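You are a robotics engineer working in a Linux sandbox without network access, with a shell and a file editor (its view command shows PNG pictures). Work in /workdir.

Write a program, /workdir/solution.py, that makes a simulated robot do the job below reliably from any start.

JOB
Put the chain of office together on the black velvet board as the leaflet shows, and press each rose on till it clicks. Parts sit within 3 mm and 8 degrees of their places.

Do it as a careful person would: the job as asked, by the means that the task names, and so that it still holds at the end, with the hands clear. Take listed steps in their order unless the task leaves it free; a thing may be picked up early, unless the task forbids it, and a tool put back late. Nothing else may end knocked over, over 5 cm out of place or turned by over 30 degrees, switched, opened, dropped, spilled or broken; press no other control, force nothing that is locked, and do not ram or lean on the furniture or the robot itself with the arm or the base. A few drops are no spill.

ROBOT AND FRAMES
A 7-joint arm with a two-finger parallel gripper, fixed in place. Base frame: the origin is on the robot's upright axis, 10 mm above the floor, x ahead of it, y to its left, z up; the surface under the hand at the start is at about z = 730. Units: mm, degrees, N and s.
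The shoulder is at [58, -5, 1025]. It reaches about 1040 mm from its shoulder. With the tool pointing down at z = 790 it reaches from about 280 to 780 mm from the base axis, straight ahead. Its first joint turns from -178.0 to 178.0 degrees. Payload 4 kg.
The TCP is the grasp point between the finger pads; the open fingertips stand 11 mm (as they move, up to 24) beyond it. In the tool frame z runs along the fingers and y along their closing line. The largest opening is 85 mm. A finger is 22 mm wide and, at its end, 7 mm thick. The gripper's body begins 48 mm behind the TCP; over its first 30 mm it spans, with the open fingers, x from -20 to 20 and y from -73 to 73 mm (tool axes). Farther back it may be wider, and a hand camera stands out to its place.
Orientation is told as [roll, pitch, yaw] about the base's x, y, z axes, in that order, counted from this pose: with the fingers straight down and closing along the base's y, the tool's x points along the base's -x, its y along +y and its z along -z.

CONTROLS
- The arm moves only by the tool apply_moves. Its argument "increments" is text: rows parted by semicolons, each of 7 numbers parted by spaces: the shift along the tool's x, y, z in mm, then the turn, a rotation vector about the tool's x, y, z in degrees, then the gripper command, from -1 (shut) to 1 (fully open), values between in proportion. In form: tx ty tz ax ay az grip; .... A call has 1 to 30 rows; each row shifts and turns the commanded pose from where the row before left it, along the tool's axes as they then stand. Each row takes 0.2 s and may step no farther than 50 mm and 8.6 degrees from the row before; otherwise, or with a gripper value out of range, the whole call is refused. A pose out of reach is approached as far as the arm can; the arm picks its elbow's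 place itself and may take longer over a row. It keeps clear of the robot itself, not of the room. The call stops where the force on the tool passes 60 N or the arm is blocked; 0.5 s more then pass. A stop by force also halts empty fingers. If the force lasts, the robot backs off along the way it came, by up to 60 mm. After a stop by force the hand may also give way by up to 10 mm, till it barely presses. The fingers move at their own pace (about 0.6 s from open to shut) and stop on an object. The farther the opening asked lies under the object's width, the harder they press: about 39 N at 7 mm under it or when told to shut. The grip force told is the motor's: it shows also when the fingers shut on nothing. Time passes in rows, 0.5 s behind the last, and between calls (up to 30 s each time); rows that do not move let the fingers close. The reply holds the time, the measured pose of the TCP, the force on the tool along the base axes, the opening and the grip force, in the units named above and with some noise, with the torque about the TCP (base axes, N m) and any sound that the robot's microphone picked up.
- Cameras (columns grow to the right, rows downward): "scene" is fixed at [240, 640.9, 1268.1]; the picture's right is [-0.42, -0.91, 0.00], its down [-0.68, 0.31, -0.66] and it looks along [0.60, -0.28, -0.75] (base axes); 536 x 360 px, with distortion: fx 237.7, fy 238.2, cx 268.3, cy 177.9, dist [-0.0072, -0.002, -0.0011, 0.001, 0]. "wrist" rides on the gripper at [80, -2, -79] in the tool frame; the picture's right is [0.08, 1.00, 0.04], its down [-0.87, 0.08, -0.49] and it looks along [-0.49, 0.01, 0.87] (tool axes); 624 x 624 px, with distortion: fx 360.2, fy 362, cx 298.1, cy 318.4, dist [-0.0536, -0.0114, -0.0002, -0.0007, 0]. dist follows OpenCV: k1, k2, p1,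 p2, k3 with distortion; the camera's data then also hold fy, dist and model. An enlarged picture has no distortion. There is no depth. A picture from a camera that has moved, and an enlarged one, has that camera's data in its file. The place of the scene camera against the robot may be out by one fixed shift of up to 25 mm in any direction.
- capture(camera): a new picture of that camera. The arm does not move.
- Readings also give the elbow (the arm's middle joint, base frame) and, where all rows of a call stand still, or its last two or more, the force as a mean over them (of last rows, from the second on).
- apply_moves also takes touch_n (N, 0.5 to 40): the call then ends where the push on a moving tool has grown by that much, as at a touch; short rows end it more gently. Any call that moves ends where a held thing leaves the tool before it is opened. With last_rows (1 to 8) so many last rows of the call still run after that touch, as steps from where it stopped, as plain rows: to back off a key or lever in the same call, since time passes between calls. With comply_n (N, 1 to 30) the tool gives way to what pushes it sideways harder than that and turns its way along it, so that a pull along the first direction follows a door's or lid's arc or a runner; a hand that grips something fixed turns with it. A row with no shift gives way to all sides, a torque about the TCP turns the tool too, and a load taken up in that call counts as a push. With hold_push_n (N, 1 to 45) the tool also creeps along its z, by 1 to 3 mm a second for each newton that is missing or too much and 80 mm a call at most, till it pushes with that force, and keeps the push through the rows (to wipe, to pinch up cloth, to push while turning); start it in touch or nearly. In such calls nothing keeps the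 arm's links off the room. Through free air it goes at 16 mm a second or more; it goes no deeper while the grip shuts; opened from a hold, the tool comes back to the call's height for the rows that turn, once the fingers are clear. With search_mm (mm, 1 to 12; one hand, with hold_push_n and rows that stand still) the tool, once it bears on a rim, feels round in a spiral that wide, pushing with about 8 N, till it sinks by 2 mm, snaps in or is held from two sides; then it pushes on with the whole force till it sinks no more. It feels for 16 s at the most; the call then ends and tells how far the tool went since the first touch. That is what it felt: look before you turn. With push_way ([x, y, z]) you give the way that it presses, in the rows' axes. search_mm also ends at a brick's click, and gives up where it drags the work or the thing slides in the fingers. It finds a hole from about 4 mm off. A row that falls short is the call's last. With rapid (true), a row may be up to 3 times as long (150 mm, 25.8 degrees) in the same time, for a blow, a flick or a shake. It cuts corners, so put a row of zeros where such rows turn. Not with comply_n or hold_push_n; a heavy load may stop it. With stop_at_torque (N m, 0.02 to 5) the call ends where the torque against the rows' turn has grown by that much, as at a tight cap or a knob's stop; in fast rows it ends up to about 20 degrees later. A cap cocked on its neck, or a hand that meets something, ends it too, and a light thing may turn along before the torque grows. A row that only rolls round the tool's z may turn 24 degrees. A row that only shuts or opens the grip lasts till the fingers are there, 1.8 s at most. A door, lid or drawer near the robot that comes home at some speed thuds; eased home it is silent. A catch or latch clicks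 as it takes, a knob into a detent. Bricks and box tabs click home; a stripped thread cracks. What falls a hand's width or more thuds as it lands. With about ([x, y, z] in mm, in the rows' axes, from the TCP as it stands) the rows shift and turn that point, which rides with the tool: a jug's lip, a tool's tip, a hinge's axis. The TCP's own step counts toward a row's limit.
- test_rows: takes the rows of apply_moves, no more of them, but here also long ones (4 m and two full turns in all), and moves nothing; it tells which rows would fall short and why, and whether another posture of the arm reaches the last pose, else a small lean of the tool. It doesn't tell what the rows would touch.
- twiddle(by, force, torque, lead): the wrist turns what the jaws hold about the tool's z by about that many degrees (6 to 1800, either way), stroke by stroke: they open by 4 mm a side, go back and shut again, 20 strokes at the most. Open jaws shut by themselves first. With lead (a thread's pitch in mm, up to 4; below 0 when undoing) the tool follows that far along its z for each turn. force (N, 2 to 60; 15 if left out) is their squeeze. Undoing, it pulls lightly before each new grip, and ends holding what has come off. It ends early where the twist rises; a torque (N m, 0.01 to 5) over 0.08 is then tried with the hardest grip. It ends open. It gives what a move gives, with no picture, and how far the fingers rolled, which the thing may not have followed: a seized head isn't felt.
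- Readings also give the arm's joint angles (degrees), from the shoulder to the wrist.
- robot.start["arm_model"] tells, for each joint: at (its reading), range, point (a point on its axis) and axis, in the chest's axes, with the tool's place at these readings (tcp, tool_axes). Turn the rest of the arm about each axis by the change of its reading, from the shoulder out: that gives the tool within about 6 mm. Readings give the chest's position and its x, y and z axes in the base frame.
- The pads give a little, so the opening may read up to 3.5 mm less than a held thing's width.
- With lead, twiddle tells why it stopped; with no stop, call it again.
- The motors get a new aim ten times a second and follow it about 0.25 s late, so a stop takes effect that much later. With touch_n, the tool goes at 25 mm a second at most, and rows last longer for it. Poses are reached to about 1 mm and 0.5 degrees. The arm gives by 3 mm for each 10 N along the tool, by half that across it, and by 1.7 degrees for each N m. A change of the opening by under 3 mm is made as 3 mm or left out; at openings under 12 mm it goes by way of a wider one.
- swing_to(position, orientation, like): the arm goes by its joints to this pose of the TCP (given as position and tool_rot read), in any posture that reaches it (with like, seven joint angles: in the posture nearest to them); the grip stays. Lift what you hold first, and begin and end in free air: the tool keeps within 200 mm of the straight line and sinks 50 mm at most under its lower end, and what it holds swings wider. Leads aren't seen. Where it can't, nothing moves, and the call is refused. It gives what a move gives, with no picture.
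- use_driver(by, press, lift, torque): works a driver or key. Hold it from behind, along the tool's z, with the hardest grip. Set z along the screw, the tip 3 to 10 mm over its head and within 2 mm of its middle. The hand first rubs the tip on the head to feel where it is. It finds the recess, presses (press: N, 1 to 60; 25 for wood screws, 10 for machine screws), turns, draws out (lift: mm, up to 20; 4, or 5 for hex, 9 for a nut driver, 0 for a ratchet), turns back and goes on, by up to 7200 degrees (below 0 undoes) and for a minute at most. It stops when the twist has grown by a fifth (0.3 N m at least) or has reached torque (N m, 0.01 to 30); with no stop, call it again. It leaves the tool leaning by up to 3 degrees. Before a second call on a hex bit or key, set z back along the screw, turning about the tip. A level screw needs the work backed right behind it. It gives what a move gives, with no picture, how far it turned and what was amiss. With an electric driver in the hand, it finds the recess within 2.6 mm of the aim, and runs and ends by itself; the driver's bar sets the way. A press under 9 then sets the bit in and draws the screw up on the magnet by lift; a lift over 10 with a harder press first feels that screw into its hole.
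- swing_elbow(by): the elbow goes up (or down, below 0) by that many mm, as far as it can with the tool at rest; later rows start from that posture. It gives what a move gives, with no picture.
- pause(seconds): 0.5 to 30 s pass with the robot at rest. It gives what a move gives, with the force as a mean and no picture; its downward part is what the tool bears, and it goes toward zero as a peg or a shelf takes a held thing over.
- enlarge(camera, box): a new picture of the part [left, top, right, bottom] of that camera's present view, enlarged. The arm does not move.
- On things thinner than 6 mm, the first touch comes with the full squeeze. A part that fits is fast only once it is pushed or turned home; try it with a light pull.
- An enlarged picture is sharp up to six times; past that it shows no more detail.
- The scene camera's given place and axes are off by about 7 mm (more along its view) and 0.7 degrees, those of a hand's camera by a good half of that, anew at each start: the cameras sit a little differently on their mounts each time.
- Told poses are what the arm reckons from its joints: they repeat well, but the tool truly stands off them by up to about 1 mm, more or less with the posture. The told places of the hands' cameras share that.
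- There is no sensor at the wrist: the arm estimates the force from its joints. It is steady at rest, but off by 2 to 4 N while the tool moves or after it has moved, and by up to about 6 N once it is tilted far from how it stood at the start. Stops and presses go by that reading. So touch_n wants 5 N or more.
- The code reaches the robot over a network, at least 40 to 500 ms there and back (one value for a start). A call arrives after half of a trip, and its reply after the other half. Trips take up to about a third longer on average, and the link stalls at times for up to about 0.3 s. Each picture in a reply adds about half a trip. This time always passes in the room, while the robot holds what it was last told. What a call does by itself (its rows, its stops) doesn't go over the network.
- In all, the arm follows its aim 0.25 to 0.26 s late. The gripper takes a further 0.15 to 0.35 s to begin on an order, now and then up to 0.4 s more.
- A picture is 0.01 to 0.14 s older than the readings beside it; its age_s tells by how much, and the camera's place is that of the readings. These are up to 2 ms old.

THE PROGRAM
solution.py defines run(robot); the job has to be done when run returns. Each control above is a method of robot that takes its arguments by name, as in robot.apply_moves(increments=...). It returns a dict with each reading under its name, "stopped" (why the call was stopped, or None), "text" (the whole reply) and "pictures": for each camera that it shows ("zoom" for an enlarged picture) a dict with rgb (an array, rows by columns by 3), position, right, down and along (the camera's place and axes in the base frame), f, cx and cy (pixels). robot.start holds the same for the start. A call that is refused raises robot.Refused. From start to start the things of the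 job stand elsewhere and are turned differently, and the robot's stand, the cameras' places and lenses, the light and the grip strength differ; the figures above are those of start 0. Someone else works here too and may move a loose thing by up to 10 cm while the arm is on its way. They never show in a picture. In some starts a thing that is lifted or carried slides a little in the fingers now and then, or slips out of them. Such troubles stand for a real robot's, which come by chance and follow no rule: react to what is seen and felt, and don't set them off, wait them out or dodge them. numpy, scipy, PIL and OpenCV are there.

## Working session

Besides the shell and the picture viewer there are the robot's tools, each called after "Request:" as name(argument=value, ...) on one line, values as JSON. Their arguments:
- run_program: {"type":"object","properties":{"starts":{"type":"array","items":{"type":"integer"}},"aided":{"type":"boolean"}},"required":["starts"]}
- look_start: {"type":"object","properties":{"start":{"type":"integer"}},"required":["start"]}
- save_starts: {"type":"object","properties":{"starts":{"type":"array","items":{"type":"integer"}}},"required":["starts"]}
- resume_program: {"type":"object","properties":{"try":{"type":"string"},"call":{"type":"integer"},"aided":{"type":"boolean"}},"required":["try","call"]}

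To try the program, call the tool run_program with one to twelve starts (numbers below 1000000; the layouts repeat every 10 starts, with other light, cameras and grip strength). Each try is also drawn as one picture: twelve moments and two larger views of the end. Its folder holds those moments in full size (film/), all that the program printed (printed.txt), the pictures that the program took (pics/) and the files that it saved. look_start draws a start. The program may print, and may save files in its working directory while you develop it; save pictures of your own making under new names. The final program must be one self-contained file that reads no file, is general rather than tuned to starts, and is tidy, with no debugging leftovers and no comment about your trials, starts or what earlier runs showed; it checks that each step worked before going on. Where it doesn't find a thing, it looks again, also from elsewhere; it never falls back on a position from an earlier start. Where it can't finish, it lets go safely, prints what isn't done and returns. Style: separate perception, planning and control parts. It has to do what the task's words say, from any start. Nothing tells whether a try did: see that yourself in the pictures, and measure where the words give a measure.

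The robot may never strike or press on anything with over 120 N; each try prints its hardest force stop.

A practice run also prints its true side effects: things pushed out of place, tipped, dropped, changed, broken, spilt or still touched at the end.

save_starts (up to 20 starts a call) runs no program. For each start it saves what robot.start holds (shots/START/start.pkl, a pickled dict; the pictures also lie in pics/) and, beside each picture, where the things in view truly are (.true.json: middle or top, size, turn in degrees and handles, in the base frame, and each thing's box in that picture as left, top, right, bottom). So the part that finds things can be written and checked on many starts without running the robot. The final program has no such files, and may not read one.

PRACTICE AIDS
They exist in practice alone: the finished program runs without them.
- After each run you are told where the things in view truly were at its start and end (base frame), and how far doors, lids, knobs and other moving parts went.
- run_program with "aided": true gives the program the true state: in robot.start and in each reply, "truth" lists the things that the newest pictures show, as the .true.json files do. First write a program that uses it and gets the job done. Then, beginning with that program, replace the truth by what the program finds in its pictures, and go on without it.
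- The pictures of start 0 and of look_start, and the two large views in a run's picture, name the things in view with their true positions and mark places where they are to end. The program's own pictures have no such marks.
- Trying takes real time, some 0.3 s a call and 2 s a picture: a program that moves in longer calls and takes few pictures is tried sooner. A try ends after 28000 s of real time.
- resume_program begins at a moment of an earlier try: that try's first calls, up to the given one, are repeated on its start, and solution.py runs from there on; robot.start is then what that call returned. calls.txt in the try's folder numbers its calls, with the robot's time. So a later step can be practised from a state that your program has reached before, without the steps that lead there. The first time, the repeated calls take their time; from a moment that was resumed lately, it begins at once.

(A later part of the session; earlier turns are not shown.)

```bash
cd /workdir && ls -la . src dev && cat src/a_base.py src/b_shapes.py
```

```text
.:
total 40
drwxr-xr-x  8 agent agent 4096 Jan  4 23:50 .
drwxr-xr-x 22 root  root  4096 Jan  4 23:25 ..
drwxr-xr-x  2 agent agent 4096 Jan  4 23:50 dev
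drwxr-xr-x  2 agent agent 4096 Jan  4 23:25 pics
drwxr-xr-x 17 agent agent 4096 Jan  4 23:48 runs
drwxr-xr-x 22 agent agent 4096 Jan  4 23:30 shots
-rw-r--r--  1 agent agent 4857 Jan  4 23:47 solution.py
drwxr-xr-x  2 agent agent 4096 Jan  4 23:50 src
drwxr-xr-x  3 agent agent 4096 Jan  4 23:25 start0

dev:
total 12352
drwxr-xr-x 2 agent agent    4096 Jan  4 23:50 .
drwxr-xr-x 8 agent agent    4096 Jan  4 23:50 ..
-rw-r--r-- 1 agent agent    6223 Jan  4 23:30 all.txt
-rw-r--r-- 1 agent agent    3572 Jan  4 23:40 base.py
-rw-r--r-- 1 agent agent    1708 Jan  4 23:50 common.py
-rw-r--r-- 1 agent agent    6119 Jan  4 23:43 dims.py
-rw-r--r-- 1 agent agent    1224 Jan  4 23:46 dims2.py
-rw-r--r-- 1 agent agent     176 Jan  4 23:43 e0.npy
-rw-r--r-- 1 agent agent 3144392 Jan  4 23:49 m.png
-rw-r--r-- 1 agent agent    2128 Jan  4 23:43 m1.py
-rw-r--r-- 1 agent agent 2037969 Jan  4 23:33 m2.png
-rw-r--r-- 1 agent agent    1096 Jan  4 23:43 meas.py
-rw-r--r-- 1 agent agent     697 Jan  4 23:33 mont.py
-rw-r--r-- 1 agent agent     939 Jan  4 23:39 ortho0.py
-rw-r--r-- 1 agent agent 3627169 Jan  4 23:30 scenes.png
-rw-r--r-- 1 agent agent   23274 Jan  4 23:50 sol.py
-rw-r--r-- 1 agent agent    1271 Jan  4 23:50 t1.py
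-rw-r--r-- 1 agent agent 3740254 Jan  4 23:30 wrists.png

src:
total 36
drwxr-xr-x 2 agent agent  4096 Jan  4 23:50 .
drwxr-xr-x 8 agent agent  4096 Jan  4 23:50 ..
-rw-r--r-- 1 agent agent  2889 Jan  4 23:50 a_base.py
-rw-r--r-- 1 agent agent  8272 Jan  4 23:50 b_shapes.py
-rw-r--r-- 1 agent agent 12113 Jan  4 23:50 c_vision.py
"""Put the chain of office together on the velvet board, as its leaflet shows.

The pendant plate and four back plates go into the board's nests, four links
over the plates' pegs, and then the red and the white roses onto the posts.

The file has five parts: geometry, the things' shapes, perception, planning and
control. Units are mm, degrees and N. A pose is a 4 x 4 matrix in the base frame.
"""
import itertools
from dataclasses import dataclass, field, replace

import cv2
import numpy as np
from scipy import fft
from scipy.optimize import least_squares
from scipy.spatial.transform import Rotation

# =============================================================================
# Geometry
# =============================================================================

FINGERS_DOWN = np.diag([-1.0, 1.0, -1.0, 1.0])


def frame(position=(0, 0, 0), yaw=0.0, pitch=0.0, roll=0.0):
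    pose = np.eye(4)
    pose[:3, :3] = Rotation.from_euler("xyz", [roll, pitch, yaw], degrees=True).as_matrix()
    pose[:3, 3] = position
    return pose


def hand_frame(position, heading, lean=0.0):
    """Tool pose with the camera's side toward heading and the fingers leaning that way."""
    return frame(position, heading + 180, lean) @ FINGERS_DOWN


def inverse(pose):
    return np.linalg.inv(pose)


def apply(pose, points):
    return np.asarray(points, float) @ pose[:3, :3].T + pose[:3, 3]


def nudged(pose, step):
    """The pose shifted by step[:3] and turned about its origin by step[3:] (base axes)."""
    moved = pose.copy()
    moved[:3, :3] = Rotation.from_rotvec(step[3:], degrees=True).as_matrix() @ pose[:3, :3]
    moved[:3, 3] += step[:3]
    return moved


def step_between(start, end):
    """The step for which nudged(start, step) is end."""
    turn = Rotation.from_matrix(end[:3, :3] @ start[:3, :3].T).as_rotvec(degrees=True)
    return np.concatenate([end[:3, 3] - start[:3, 3], turn])


def raised(pose, height):
    moved = pose.copy()
    moved[2, 3] += height
    return moved


def yaw_of(pose):
    return np.degrees(np.arctan2(pose[1, 0], pose[0, 0]))


def tilt_of(pose):
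    return np.degrees(np.arccos(np.clip(pose[2, 2], -1, 1)))


def levelled(pose):
    return frame(pose[:3, 3], yaw_of(pose))


def gap(first, second):
    """Level distance between two poses."""
    return np.linalg.norm(first[:2, 3] - second[:2, 3])


def wrapped(angle, period=360):
    return (angle + period / 2) % period - period / 2


def direction(angle):
    return np.array([np.cos(np.radians(angle)), np.sin(np.radians(angle)), 0.0])


def plane_grid(half_x, half_y, cell):
    """Points (rows, columns, 3) of the plane z = 0, with the origin at the middle one."""
    nx, ny = int(np.ceil(half_x / cell)), int(np.ceil(half_y / cell))
    x, y = np.meshgrid(np.arange(-nx, nx + 1) * cell, np.arange(-ny, ny + 1) * cell)
    return np.stack([x, y, np.zeros_like(x)], -1)


# =============================================================================
# Shapes: the things at their nominal size; the true scale is measured at the start
# =============================================================================
#
# A shape's edges are rows of: point (3), tangent (3), the way the edge faces (3)
# and a flag for outline points, which have the brighter side on their left.

PLATE_HALF, PLATE_CORNER, PLATE_TOP, PLATE_BEVEL = (26.44, 20.57), 8.82, 6.82, 0.98
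PEG_X, PEG_TOP, POST_TOP = 15.64, 11.13, 18.42
EYE_X, EYE_TOP, BOSS_TOP = 25.28, 3.66, 11.0
ROSE_RADIUS, ROSE_RIM, ROSE_TOP = 22.0, 7.58, 13.8
STAR_Y = -66.64
ARC_RADIUS, ARC_STEP, NEST_TOP = 195.5, 24.0, 2.95
BOARD_HALF, BOARD_FRONT, BOARD_BACK, BOARD_THICKNESS = 191.3, -112.7, 103.2, 11.0


def line_edges(start, end, count, facing=(0, 1), outline=False):
    """Points along a level edge; facing is (to its right, up)."""
    start, end = np.array(start, float), np.array(end, float)
    tangent = (end - start) / np.linalg.norm(end - start)
    face = np.array([tangent[1] * facing[0], -tangent[0] * facing[0], facing[1]])
    points = start + np.linspace(0.08, 0.92, count)[:, None] * (end - start)
    rest = np.concatenate([tangent, face / np.linalg.norm(face), [outline]])
    return np.hstack([points, np.tile(rest, (count, 1))])


def polygon_edges(corners, z, spacing, sides=None, **kind):
    edges = []
    for i in sides or range(len(corners)):
        a, b = np.array(corners[i]), np.array(corners[(i + 1) % len(corners)])
        count = max(2, round(np.linalg.norm(b - a) / spacing))
        edges.append(line_edges([*a, z], [*b, z], count, **kind))
    return np.vstack(edges)


def circle_edges(centre, radius, count, span=180, facing=(0, 1), outline=False, hole=False):
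    """Points of a level circle within span degrees of +x; facing is (outward, up)."""
    angle = np.radians(span * ((np.arange(count) + 0.5) * 2 / count - 1))
    out = np.stack([np.cos(angle), np.sin(angle), np.zeros(count)], 1)
    tangent = np.cross([0, 0, -1 if hole else 1], out)
    face = (out * facing[0] + [0, 0, facing[1]]) / np.hypot(*facing)
    return np.hstack([centre + radius * out, tangent, face, np.full((count, 1), outline)])


def placed_edges(pose, edges):
    turn = pose[:3, :3].T
    return np.hstack([apply(pose, edges[:, :3]), edges[:, 3:6] @ turn, edges[:, 6:9] @ turn,
                      edges[:, 9:]])


def octagon(grown=0.0):
    """The plate's corners, anticlockwise, with its sides moved out by grown."""
    a, b = np.add(PLATE_HALF, grown)
    c = PLATE_CORNER + grown * (2 - np.sqrt(2))
    return [(a - c, -b), (a, c - b), (a, b - c), (a - c, b),
            (c - a, b), (-a, b - c), (-a, c - b), (c - a, -b)]


def plate_edges():
    return np.vstack([
        polygon_edges(octagon(), PLATE_TOP - PLATE_BEVEL, 2, facing=(1, 1), outline=True),
        polygon_edges(octagon(-PLATE_BEVEL), PLATE_TOP, 2),
        circle_edges((0, 0, POST_TOP), 1.97, 20),
        circle_edges((PEG_X, 0, PEG_TOP), 1.48, 10),
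        circle_edges((-PEG_X, 0, PEG_TOP), 1.48, 10)])


def pendant_edges():
    star = [(0, STAR_Y) + (22.3 if i % 2 else 29.95) * direction(15 * i)[:2] for i in range(24)]
    return np.vstack([
        plate_edges(),
        polygon_edges(star, 4.1, 3, [i for i in range(24) if i not in (5, 6)], outline=True),
        circle_edges((0, STAR_Y, 8.27), 8.84, 24, outline=True)])


def link_edges():
    half = np.vstack([
        circle_edges((EYE_X, 0, EYE_TOP), 6.64, 30, span=145, outline=True),
        circle_edges((EYE_X, 0, EYE_TOP), 2.9, 14, hole=True),
        line_edges((11, -2.9, 3.4), (18, -2.9, 3.4), 5, outline=True),
        line_edges((18, 2.9, 3.4), (11, 2.9, 3.4), 5, outline=True)])
    return np.vstack([half, placed_edges(frame(yaw=180), half),
                      circle_edges((0, 0, 10.43), 5.06, 24, facing=(1, 1), outline=True,
                                   hole=True)])


def rose_edges():
    petal = circle_edges((12.21, 0, 7.54), 8.88, 14, span=80, facing=(1, 1.5))
    return np.vstack([circle_edges((0, 0, ROSE_RIM), ROSE_RADIUS, 110, outline=True)]
                     + [placed_edges(frame(yaw=72 * i), petal) for i in range(5)])


def nest_edges():
    sides = [0, 1, 2, 4, 5, 6]
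    return np.vstack([
        polygon_edges(octagon(4.6), NEST_TOP, 2.5, sides, outline=True),
        polygon_edges(octagon(1.7), NEST_TOP, 2.5, sides),
        polygon_edges(octagon(0.3)[::-1], 1.0, 2.5, sides, facing=(1, 0.8), outline=True)])


def nest_frame(index, scale=1.0):
    """Pose of nest 0 (left) to 4 (right) on the board, whose origin is in the middle nest."""
    angle = (index - 2) * ARC_STEP
    return frame(scale * ARC_RADIUS * (direction(angle - 90) + (0, 1, 0)), angle)


def board_edges():
    label = [(54, 78.85), (54, 93), (-54, 93), (-54, 78.85)]
    velvet = [(BOARD_HALF, BOARD_BACK), (BOARD_HALF, BOARD_FRONT),
              (-BOARD_HALF, BOARD_FRONT), (-BOARD_HALF, BOARD_BACK)]
    return np.vstack([polygon_edges(label, 0.3, 3, outline=True),
                      polygon_edges(velvet, 0, 8, outline=True)])


def marked_board_edges():
    return np.vstack([board_edges()]
                     + [placed_edges(nest_frame(i), nest_edges()[::2]) for i in range(5)])


@dataclass(frozen=True)
class Grip:
    """One way to hold a thing; a rough one only serves to move it elsewhere."""
    across: float        # direction of the closing line on the thing
    width: float
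    tip_height: float    # of the fingertips over the thing's underside
    centre_y: float = 0.0
    cost: float = 0.0
    rough: bool = False


@dataclass(frozen=True, eq=False)
class Shape:
    name: str
    edges: np.ndarray
    period: float        # it looks the same when turned by this much
    body: np.ndarray     # upright cylinders (x, y, radius, height) that enclose it
    grips: tuple = ()

    @property
    def radius(self):
        return np.hypot(self.edges[:, 0], self.edges[:, 1]).max()

    def scaled(self, scale):
        edges = self.edges.copy()
        edges[:, :3] *= scale
        grips = tuple(replace(g, width=g.width * scale, tip_height=g.tip_height * scale,
                              centre_y=g.centre_y * scale) for g in self.grips)
        return Shape(self.name, edges, self.period, np.array(self.body) * scale, grips)


def make_shapes(scale):
    plate_body = [(0, 0, 3, POST_TOP), (-10, 0, 22, PEG_TOP), (10, 0, 22, PEG_TOP)]
    corner_grips = tuple(Grip(a, 54.0, 1.3, cost=12, rough=True) for a in (45, 135))
    star_grips = tuple(Grip(a, 53.0, 1.0, STAR_Y, 25, True) for a in (-60, -30, 0, 30, 60))
    shapes = [
        Shape("pendant", pendant_edges(), 360,
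              plate_body + [(0, STAR_Y, 29, 9), (0, -30, 10, 5)],
              (Grip(0, 52.9, 1.8),) + corner_grips + star_grips),
        Shape("plate", plate_edges(), 180, plate_body,
              (Grip(90, 41.1, 1.3), Grip(0, 52.9, 1.8, cost=12)) + corner_grips),
        Shape("link", link_edges(), 180,
              [(0, 0, 14, BOSS_TOP), (-22, 0, 10, EYE_TOP), (22, 0, 10, EYE_TOP)],
              (Grip(90, 14.5, 4.6), Grip(0, 16.5, 5.0, cost=10, rough=True))),
        Shape("rose", rose_edges(), 72, [(0, 0, ROSE_RADIUS, ROSE_TOP)],
              tuple(Grip(18 + 36 * i, 42.0, 1.3) for i in range(5))),
        Shape("nest", nest_edges(), 180, []),
        Shape("board", board_edges(), 360, []),
        Shape("marked board", marked_board_edges(), 360, [])]
    return {shape.name: shape.scaled(scale) for shape in shapes}


def fingertip_reach(opening):
    """How far the fingertips stand beyond the TCP: they swing on 57 mm links."""
    return 24.5 - 57.15 * (1 - np.sqrt(1 - ((opening - 10) / 114.3) ** 2))


def finger_boxes(opening):
    """Boxes (low corner, high corner) round the fingers and the palm, in the tool frame."""
    inner, tip = opening / 2, fingertip_reach(opening)
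    side = [((-11, inner, tip - 39), (11, inner + 7.5, tip)),
            ((-9, inner + 7, tip - 39), (9, inner + 15, tip - 17)),
            ((-20, max(0, inner - 12), -48), (20, max(inner + 32, 60), tip - 39))]
    mirrored = [((lo[0], -hi[1], lo[2]), (hi[0], -lo[1], hi[2])) for lo, hi in side]
    return side + mirrored + [((-20, -73, -80), (20, 73, -48)), ((-38, -43, -130), (38, 43, -55))]
```

```bash
cd /workdir && cat src/c_vision.py && cat dev/common.py dev/base.py dev/t1.py
```

```text
# =============================================================================
# Perception
# =============================================================================

# How far a fit may stray from its guess: shifts along and turns about the base's axes.
LYING = (20, 20, 0.7, 0.1, 0.1, 20)
FREE = (20, 20, 6, 8, 8, 20)


def camera_frame(picture):
    pose = np.eye(4)
    pose[:3] = np.stack([picture[k] for k in ("right", "down", "along", "position")], 1)
    return pose


class View:
    """A picture, its camera, and the boxes (pose, low, high) that hide parts of it."""

    def __init__(self, picture, mount_error=np.eye(4), blinds=()):
        self.rgb = np.asarray(picture["rgb"], np.float32)
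        self.told = camera_frame(picture)
        self.pose = self.told @ mount_error
        self.focal = np.array([picture["f"], picture.get("fy", picture["f"])])
        self.centre = np.array([picture["cx"], picture["cy"]])
        self.distortion = picture.get("dist", np.zeros(5))
        self.blinds = list(blinds)
        # Gilt, enamel and the nests all have more of this than cloth or velvet.
        self.lustre = np.log(np.maximum(self.rgb @ np.float32([0.6, 0.6, -0.5]), 0) + 20)
        self.tones = cv2.GaussianBlur(20 * np.sqrt(self.rgb + 30), (0, 0), 0.8)

    @property
    def size(self):
        return np.array(self.rgb.shape[1::-1])

    def project(self, points):
        local = apply(inverse(self.pose), points)
        x, y = np.moveaxis(local[..., :2] / np.maximum(local[..., 2:], 1e-3), -1, 0)
        k1, k2, p1, p2, k3 = self.distortion
        r2 = np.minimum(x * x + y * y, 4.0)
        gain = np.maximum(1 + r2 * (k1 + r2 * (k2 + r2 * k3)), 0.75)
        bent = np.stack([x * gain + 2 * p1 * x * y + p2 * (r2 + 2 * x * x),
                         y * gain + 2 * p2 * x * y + p1 * (r2 + 2 * y * y)], -1)
        return np.clip(bent * self.focal + self.centre, -1e4, 1e4)

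    def pixel_size(self, point):
        """Width of one pixel at the point."""
        return max(apply(inverse(self.pose), point)[2], 1.0) / self.focal[0]

    def sees(self, points):
        """Which of the points lie in the picture with no blind before them."""
        pixels = self.project(points)
        seen = ((pixels > 3) & (pixels < self.size - 4)).all(-1)
        for pose, low, high in self.blinds:
            eye = apply(inverse(pose), self.pose[:3, 3])
            ray = apply(inverse(pose), points) - eye + 1e-9
            first, second = (low - eye) / ray, (high - eye) / ray
            enter = np.minimum(first, second).max(-1)
            leave = np.maximum(first, second).min(-1)
            seen &= (enter > leave) | (enter > 1) | (leave < 0)
        return seen

    def sample(self, image, points, blur=0.0):
        """The image's values at a grid of points; blur is in pixels."""
        if blur > 0.4:
            image = cv2.GaussianBlur(image, (0, 0), blur)
        return cv2.remap(image, self.project(points).astype(np.float32), None,
                         cv2.INTER_LINEAR, borderMode=cv2.BORDER_REPLICATE)


@dataclass
class Sighting:
    pose: np.ndarray
    score: float


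def match_outline(view, shape, guess, reach, cell, turns, floor=None):
    """Search the plane of guess, reach far and at the given turns, for the shape's outline.

    Gives the best sighting or, with floor, all that score more, the best first.
    """
    outline = shape.edges[shape.edges[:, 9] > 0]
    height = np.median(outline[:, 2])
    plane = guess @ frame((0, 0, height))
    half = reach + shape.radius + 8 + 2 * cell
    grid = plane_grid(half, half, cell)
    points = apply(plane, grid)
    flat = view.sample(view.lustre, points, 0.45 * cell / view.pixel_size(plane[:3, 3]))
    flat = cv2.GaussianBlur(flat, (0, 0), 0.7)
    slope = (cv2.Sobel(flat, -1, 1, 0) + 1j * cv2.Sobel(flat, -1, 0, 1)) / 8
    slope *= view.sees(points) / np.hypot(np.abs(slope), 0.05)
    size = (fft.next_fast_len(len(flat)),) * 2
    spectrum = fft.fft2(slope.astype(np.complex64), size)
    eye = apply(inverse(plane), view.pose[:3, 3])
    best, best_turn = np.full(flat.shape, -1.0), np.zeros(flat.shape)
    for turn in turns:
        edges = placed_edges(frame((0, 0, -height), turn), outline)
        spots = edges[:, :2] + (edges[:, :2] - eye[:2]) * edges[:, 2:3] / (eye[2] - edges[:, 2:3])
        columns, rows = np.round(spots / cell).astype(int).T
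        pattern = np.zeros(size, np.complex64)
        np.add.at(pattern, (rows % size[0], columns % size[1]), 1j * edges[:, 3] - edges[:, 4])
        score = fft.ifft2(spectrum * fft.fft2(pattern).conj()).real[:len(flat), :len(flat)]
        best_turn[score > best] = turn
        best = np.maximum(best, score)
    best = np.where(np.abs(grid).max(-1) <= reach, best / len(outline), -1)
    if floor is None:
        peaks = [np.unravel_index(best.argmax(), best.shape)]
    else:
        peaks = zip(*np.nonzero((best > floor) & (best == cv2.dilate(best, np.ones((9, 9))))))
    found = [Sighting(guess @ frame(grid[p], best_turn[p]), best[p]) for p in peaks]
    return sorted(found, key=lambda sighting: -sighting.score)


def find_edges(view, edges, reach):
    """Look across each edge, up to reach pixels far, for a step in the picture.

    Gives which edges are in view, which were found, their pixels and their normals.
    """
    pixels = view.project(edges[:, :3])
    along = view.project(edges[:, :3] + 0.1 * edges[:, 3:6]) - pixels
    along /= np.linalg.norm(along, axis=1, keepdims=True) + 1e-9
    normals = np.stack([along[:, 1], -along[:, 0]], 1)
    sight = view.pose[:3, 3] - edges[:, :3]
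    shown = view.sees(edges[:, :3])
    shown &= (sight * edges[:, 6:9]).sum(1) > 0.2 * np.linalg.norm(sight, axis=1)

    offsets = np.arange(-np.ceil(reach) - 1, np.ceil(reach) + 1.1, 0.5)
    probes = (pixels[:, None] + offsets[None, :, None] * normals[:, None]).astype(np.float32)
    profile = cv2.remap(view.tones, probes, None, cv2.INTER_CUBIC, borderMode=cv2.BORDER_REPLICATE)
    change = profile[:, 2:] - profile[:, :-2]
    strength = np.sqrt(change ** 2 @ np.float32([0.45, 0.45, 0.1]))
    wrong_way = (edges[:, 9:] > 0) & (change[:, 1:-1] @ np.float32([0.6, 0.6, -0.5]) < 0)
    before, here, after = strength[:, :-2], strength[:, 1:-1], strength[:, 2:]
    offsets = offsets[2:-2]
    merit = ((here >= before) & (here > after) & (here > 2.5) & ~wrong_way) * np.minimum(here, 14)
    merit = merit * np.exp(-2 * (offsets / reach) ** 2)
    pick = np.arange(len(edges)), merit.argmax(1)
    bend = np.minimum(before[pick] - 2 * here[pick] + after[pick], -1e-6)
    offset = offsets[pick[1]] + np.clip(0.25 * (before[pick] - after[pick]) / bend, -0.5, 0.5)
    return shown, shown & (merit[pick] > 0), pixels + offset[:, None] * normals, normals


def fit_edges(view, shape, guess, freedom, reaches=(1.5, 1.2, 0.9, 0.6, 0.45, 0.35)):
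    """Move the shape from guess till its edges lie on those in the picture.

    The score is the share of the edges in view that were found where they belong.
    """
    pixel = view.pixel_size(guess[:3, 3])
    step, prior = np.zeros(6), np.diag(1.0 / np.square(freedom))
    for reach in np.maximum(np.divide(reaches, pixel), 1.5):
        edges = placed_edges(nudged(guess, step), shape.edges)
        shown, found, pixels, normals = find_edges(view, edges, reach)
        if found.sum() < 12:
            return Sighting(guess, 0.0)

        def misses(trial):
            points = apply(nudged(guess, trial), shape.edges[found, :3])
            return ((view.project(points) - pixels[found]) * normals[found]).sum(1)

        miss = misses(step)
        slopes = np.stack([misses(step + 0.01 * unit) - miss for unit in np.eye(6)], 1) / 0.01
        for _ in range(4):
            weights = 40 / len(miss) / ((reach / 5) ** 2 + miss ** 2)
            step -= np.linalg.solve(slopes.T @ (weights[:, None] * slopes) + prior,
                                    slopes.T @ (weights * miss) + prior @ step)
            miss = misses(step)
    hits = (np.abs(miss) < max(0.18 / pixel, 0.7)).sum()
    return Sighting(nudged(guess, step), hits / max(shown.sum(), 0.3 * len(shown)))


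def turn_to_petals(view, shape, pose):
    """The rose's pose turned to where its petals are: its round outline doesn't tell."""
    petals = shape.edges[shape.edges[:, 9] == 0]

    def contrast(turn):
        edges = placed_edges(pose @ frame(yaw=turn), petals)
        inward = np.cross(pose[:3, 2], edges[:, 3:6])
        inner, outer = view.sample(view.tones, np.stack([edges[:, :3] + 1.2 * inward,
                                                         edges[:, :3] - 0.7 * inward]))
        return np.sqrt(np.linalg.norm(inner - outer, axis=1))[view.sees(edges[:, :3])].sum()

    return pose @ frame(yaw=max(range(-36, 36, 2), key=contrast))


def locate(view, shape, guess, reach, spread, freedom=LYING):
    """Find the shape within reach mm and spread degrees of guess, as exactly as can be."""
    cell = max(0.6, view.pixel_size(guess[:3, 3]))
    count = 0 if shape.name == "rose" else int(np.radians(spread) * shape.radius / cell / 1.5)
    turns = np.linspace(-spread, spread, 2 * count + 1) if count else [0]
    pose = match_outline(view, shape, guess, reach, cell, turns)[0].pose
    if shape.name == "rose":
        pose = turn_to_petals(view, shape, pose)
    return fit_edges(view, shape, pose, freedom)


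def rose_colour(view, shape, pose):
    ring = circle_edges((0, 0, 0.42 * shape.radius), 0.55 * shape.radius, 40)[None, :, :3]
    red, green, _ = np.median(view.sample(view.rgb, apply(pose, ring))[0], axis=0)
    return "red" if red > 2.2 * green else "white"


@dataclass(eq=False)
class Part:
    shape: Shape
    pose: np.ndarray
    colour: str = ""
    score: float = 0.0

    @property
    def kind(self):
        return f"{self.colour} {self.shape.name}".strip()

    def cylinders(self):
        """Its body in the base frame, as rows of x, y, radius and top."""
        body = self.shape.body
        tops = apply(self.pose, body[:, [0, 1, 3]])
        return np.column_stack([tops[:, :2], body[:, 2], tops[:, 2]])

    def overlaps(self, other):
        """Whether the two lie so far in each other that they can't both be there."""
        mine, theirs = self.cylinders()[:, None], other.cylinders()[None]
        distance = np.linalg.norm(mine[..., :2] - theirs[..., :2], axis=-1)
        return (distance < 0.8 * np.maximum(mine[..., 2], theirs[..., 2])).any()


def distinct(parts):
    """The parts without those that a better sighting explains."""
    kept = []
    for part in sorted(parts, key=lambda p: -p.score - 0.3 * (p.shape.name == "pendant")):
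        if not any(part.overlaps(other) for other in kept):
            kept.append(part)
    return kept


def detect_parts(view, shapes, centre, reach):
    """All parts that lie within reach of the point centre, at about its height."""
    parts = []
    for name in ("pendant", "plate", "link", "rose"):
        shape = shapes[name]
        turns = [0] if name == "rose" else np.arange(0, shape.period, 240 / shape.radius)
        for rough in match_outline(view, shape, frame(centre), reach, 1.5, turns, 0.4)[:14]:
            seen = locate(view, shape, rough.pose, 3, 6, (20, 20, 5, 0.1, 0.1, 20))
            colour = rose_colour(view, shape, seen.pose) if name == "rose" else ""
            parts.append(Part(shape, seen.pose, colour, (rough.score + seen.score) / 2))
            parts[-1].dbg = (round(rough.score, 2), round(seen.score, 2))
    return parts


def detect_board(view, height):
    """The best match for the board on a level plane, as a sighting and a scale."""
    def search(guess, reach, cell, turns, scales):
        board = make_shapes(1.0)["board"]
        return max(((match_outline(view, board.scaled(scale), guess, reach, cell, turns)[0], scale)
                    for scale in scales), key=lambda match: match[0].score)

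    seen, scale = search(frame((200, 0, height)), 700, 8, range(0, 360, 4), (0.94, 1.02, 1.1, 1.18))
    return search(seen.pose, 20, 2.5, [*range(-5, 6), *range(175, 186)],
                  scale + np.linspace(-0.06, 0.06, 9))


import sys,json,pickle,glob,time,os
import numpy as np,cv2
np.set_printoptions(precision=2,suppress=True,linewidth=170)
_src=''.join(open(f).read() for f in sorted(glob.glob('/workdir/src/[a-z]_*.py')))
open('/workdir/dev/sol.py','w').write(_src)
from sol import *
import sol
def pic(f):
    f=f.rsplit('.',1)[0] if f.endswith(('.png','.json')) else f
    c=json.load(open(f+'.json')); c={k:(np.array(v,float) if isinstance(v,list) else v) for k,v in c.items()}
    c['rgb']=cv2.imread(f+'.png')[...,::-1].copy(); return c
def truth(s):
    th={}
    for c in ['scene','wrist']:
        for t in json.load(open(f'/workdir/shots/{s}/pics/000_{c}.true.json'))['things']:
            if 'size' in t: th[(t['name'],tuple(t['centre']))]=t
    return list(th.values())
KIND={'gilt back plate':'plate','pendant plate':'pendant','gilt link':'link','red enamel rose':'red rose','white enamel rose':'white rose'}
def draw(im,view,shape,pose,col=(255,255,0),r=8):
    E=placed_edges(pose,shape.edges);sh,fo,_,_=find_edges(view,E,2)
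    for u,f in zip(view.project(E[sh,:3]),fo[sh]): cv2.circle(im,tuple((u*8).round().astype(int).tolist()),r,col if f else (0,0,255),-1,cv2.LINE_AA,3)
    return im
def bgr(view): return view.rgb[...,::-1].astype(np.uint8).copy()
def mont(ims,cols,size=None,out='/workdir/dev/m.png'):
    if size: ims=[cv2.resize(i,None,fx=size/max(i.shape),fy=size/max(i.shape),interpolation=cv2.INTER_AREA) for i in ims]
    H=max(i.shape[0] for i in ims);W=max(i.shape[1] for i in ims)
    ims=[cv2.copyMakeBorder(i,0,H-i.shape[0],0,W-i.shape[1],0) for i in ims]
    while len(ims)%cols: ims.append(ims[0]*0)
    cv2.imwrite(out,np.vstack([np.hstack(ims[i:i+cols]) for i in range(0,len(ims),cols)]))
import numpy as np, cv2, json, pickle
from scipy.spatial.transform import Rotation as Rot
R0=np.diag([-1.,1,-1])
def rot_of(rpy): return Rot.from_euler('xyz',rpy,degrees=True).as_matrix()@R0
def rpy_of(R): return Rot.from_matrix(R@R0).as_euler('xyz',degrees=True)
class Arm:
    def __init__(s,robot):
        s.r=robot; s.last=robot.start; s.grip=1.0
    @property
    def p(s): return np.array(s.last['position'],float)
    @property
    def R(s): return rot_of(s.last['tool_rot'])
    def rows(s,p,R,step=45,turn=8):
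        p0,Ra=s.p,s.R
        rv=Rot.from_matrix(Ra.T@R).as_rotvec(degrees=True)
        n=int(max(1,np.ceil(np.linalg.norm(p-p0)/step),np.ceil(np.linalg.norm(rv)/turn)))
        out=[];Rc=Ra
        for i in range(n):
            out.append(list(Rc.T@(p-p0)/n)+list(rv/n)+[s.grip]); Rc=Rc@Rot.from_rotvec(rv/n,degrees=True).as_matrix()
        return out
    def send(s,rows,**k):
        for i in range(0,len(rows),30):
            s.last=s.r.apply_moves(increments='; '.join(' '.join('%.3f'%v for v in r) for r in rows[i:i+30]),**k)
        return s.last
    def go(s,p,R=None,step=45,**k):
        R=s.R if R is None else R
        r=s.send(s.rows(np.array(p,float),R,step),**k)
        print('go',np.round(p,1),np.round(rpy_of(R),1),'->',r['position'],r['tool_rot'],r['joint angles'],r['stopped'],r['time_s'])
        if np.linalg.norm(s.p-p)>5: print('   SHORT',{k:v for k,v in r.items() if k not in ('text','truth','chest axes','chest position','position','tool_rot')})
        return r
    def width(s,w,n=1):
        s.grip=w/42.5-1
        r=s.send([[0]*6+[s.grip]]*n)
        print('width',w,'->',r['grip_width'],r['grasp_force'],r['position'],r['force'],r['stopped'])
        return r
def project(cam,P):
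    d=np.atleast_2d(P)-cam['position']; z=d@cam['along']
    x=d@cam['right']/z;y=d@cam['down']/z
    k=cam.get('dist',np.zeros(5)); r2=x*x+y*y; g=1+k[0]*r2+k[1]*r2*r2
    return np.stack([cam['f']*(x*g+2*k[2]*x*y+k[3]*(r2+2*x*x))+cam['cx'],cam.get('fy',cam['f'])*(y*g+k[2]*(r2+2*y*y)+2*k[3]*x*y)+cam['cy']],1)
def zoom_at(robot,a,P,half_mm):
    cam=dict(robot.start['pictures']['wrist']); R0_=rot_of(robot.start['tool_rot']); p0=np.array(robot.start['position'])
    M=a.R@R0_.T
    for k in ('right','down','along'): cam[k]=M@cam[k]
    cam['position']=a.p+M@(cam['position']-p0)
    P=np.array(P,float)
    u,v=project(cam,P)[0]; h=half_mm*cam['f']/((P-cam['position'])@cam['along'])
    return robot.enlarge(camera='wrist',box=[int(max(0,u-h)),int(max(0,v-h)),int(min(624,u+h)),int(min(624,v+h))])
def ori(h,lean=0):
    """heading h of the camera side; lean>0 tips the fingers toward the camera side"""
    return rot_of([0,lean,h+180])
def posture(p,R):
    S=np.array([60,0,1025.]);L1,L2,L3=420.8,314.4,309.5
    t=R[:,2];w=np.array(p)-L3*t-S;d=min(np.linalg.norm(w),734)
    az=np.arctan2(w[1],w[0]);el=np.arctan2(w[2],np.hypot(w[0],w[1]))
    j2=np.pi/2-el-np.arccos((L1**2+d*d-L2**2)/(2*L1*d));j4=np.pi-np.arccos((L1**2+L2**2-d*d)/(2*L1*L2))
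    f=np.array([np.cos(az)*np.sin(j2+j4),np.sin(az)*np.sin(j2+j4),np.cos(j2+j4)]);n=np.array([-np.sin(az),np.cos(az),0])
    a=np.cross(f,t);a/=np.linalg.norm(a);a*=np.sign(a@n)
    ang=lambda u,v,k:np.arctan2(np.cross(u,v)@k,u@v)
    return np.degrees([az,j2,0,j4,ang(n,a,-f),ang(f,t,a),ang(np.cross(t,a),R[:,0],-t)])
def swing(a,p,R):
    q=posture(p,R)
    a.last=a.r.swing_to(position=[float(v) for v in p],orientation=rpy_of(R).tolist(),like=q.tolist())
    print('swing',np.round(p),q.round(),'->',a.last['position'],a.last['joint angles'],a.last['stopped'],a.last['time_s'])
from common import *
for s in (10,1,2,3,4,5,6,7,8,9):
    T=truth(s);z=T[0]['foot_top_z'][0];sc=[t for t in T if 'pend' in t['name']][0]['size'][1]/114.5
    P=sorted(glob.glob(f'runs/007_start{s}/pics/*.png'))
    t0=time.time();o=[]
    for f in [P[0]]+[p for p in P[2:] if 'wrist' in p]:
        b,k=detect_board(View(pic(f)),750);o.append(f'{b.pose[:2,3].round()} {yaw_of(b.pose):.0f} k={k:.2f} s={b.score:.2f}')
    print(s,f'sc={sc:.3f}',' | '.join(o),f'{time.time()-t0:.1f}s')
    v=View(pic([p for p in P if 'zoom' in p][-1]));ray=v.pose[:3,:3]@np.r_[(312-v.centre)/v.focal,1];c=v.pose[:3,3]+ray*(z-v.pose[2,3])/ray[2]
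    t0=time.time();parts=detect_parts(v,make_shapes(sc),c,380)
    good=[];bad=[];hit=set()
    for p in parts:
        c=apply(p.pose,[0,-36.5*sc if p.kind=='pendant' else 0,0])
        m=[i for i,t in enumerate(T) if KIND.get(t['name'])==p.kind and np.hypot(*(np.array(t['centre'])-c)[:2])<16 and i not in hit]
        hit|=set(m);(good if m else bad).append((p.kind[:4],*map(float,p.dbg)))
    print('   good',good,f'{time.time()-t0:.1f}s');print('   bad',sorted(bad,key=lambda b:-b[1]-b[2])[:4],'missed',[t['name'] for i,t in enumerate(T) if i not in hit and t['name'] in KIND and (np.abs(v.project(np.array(t['centre']))-312)<280).all()])
```

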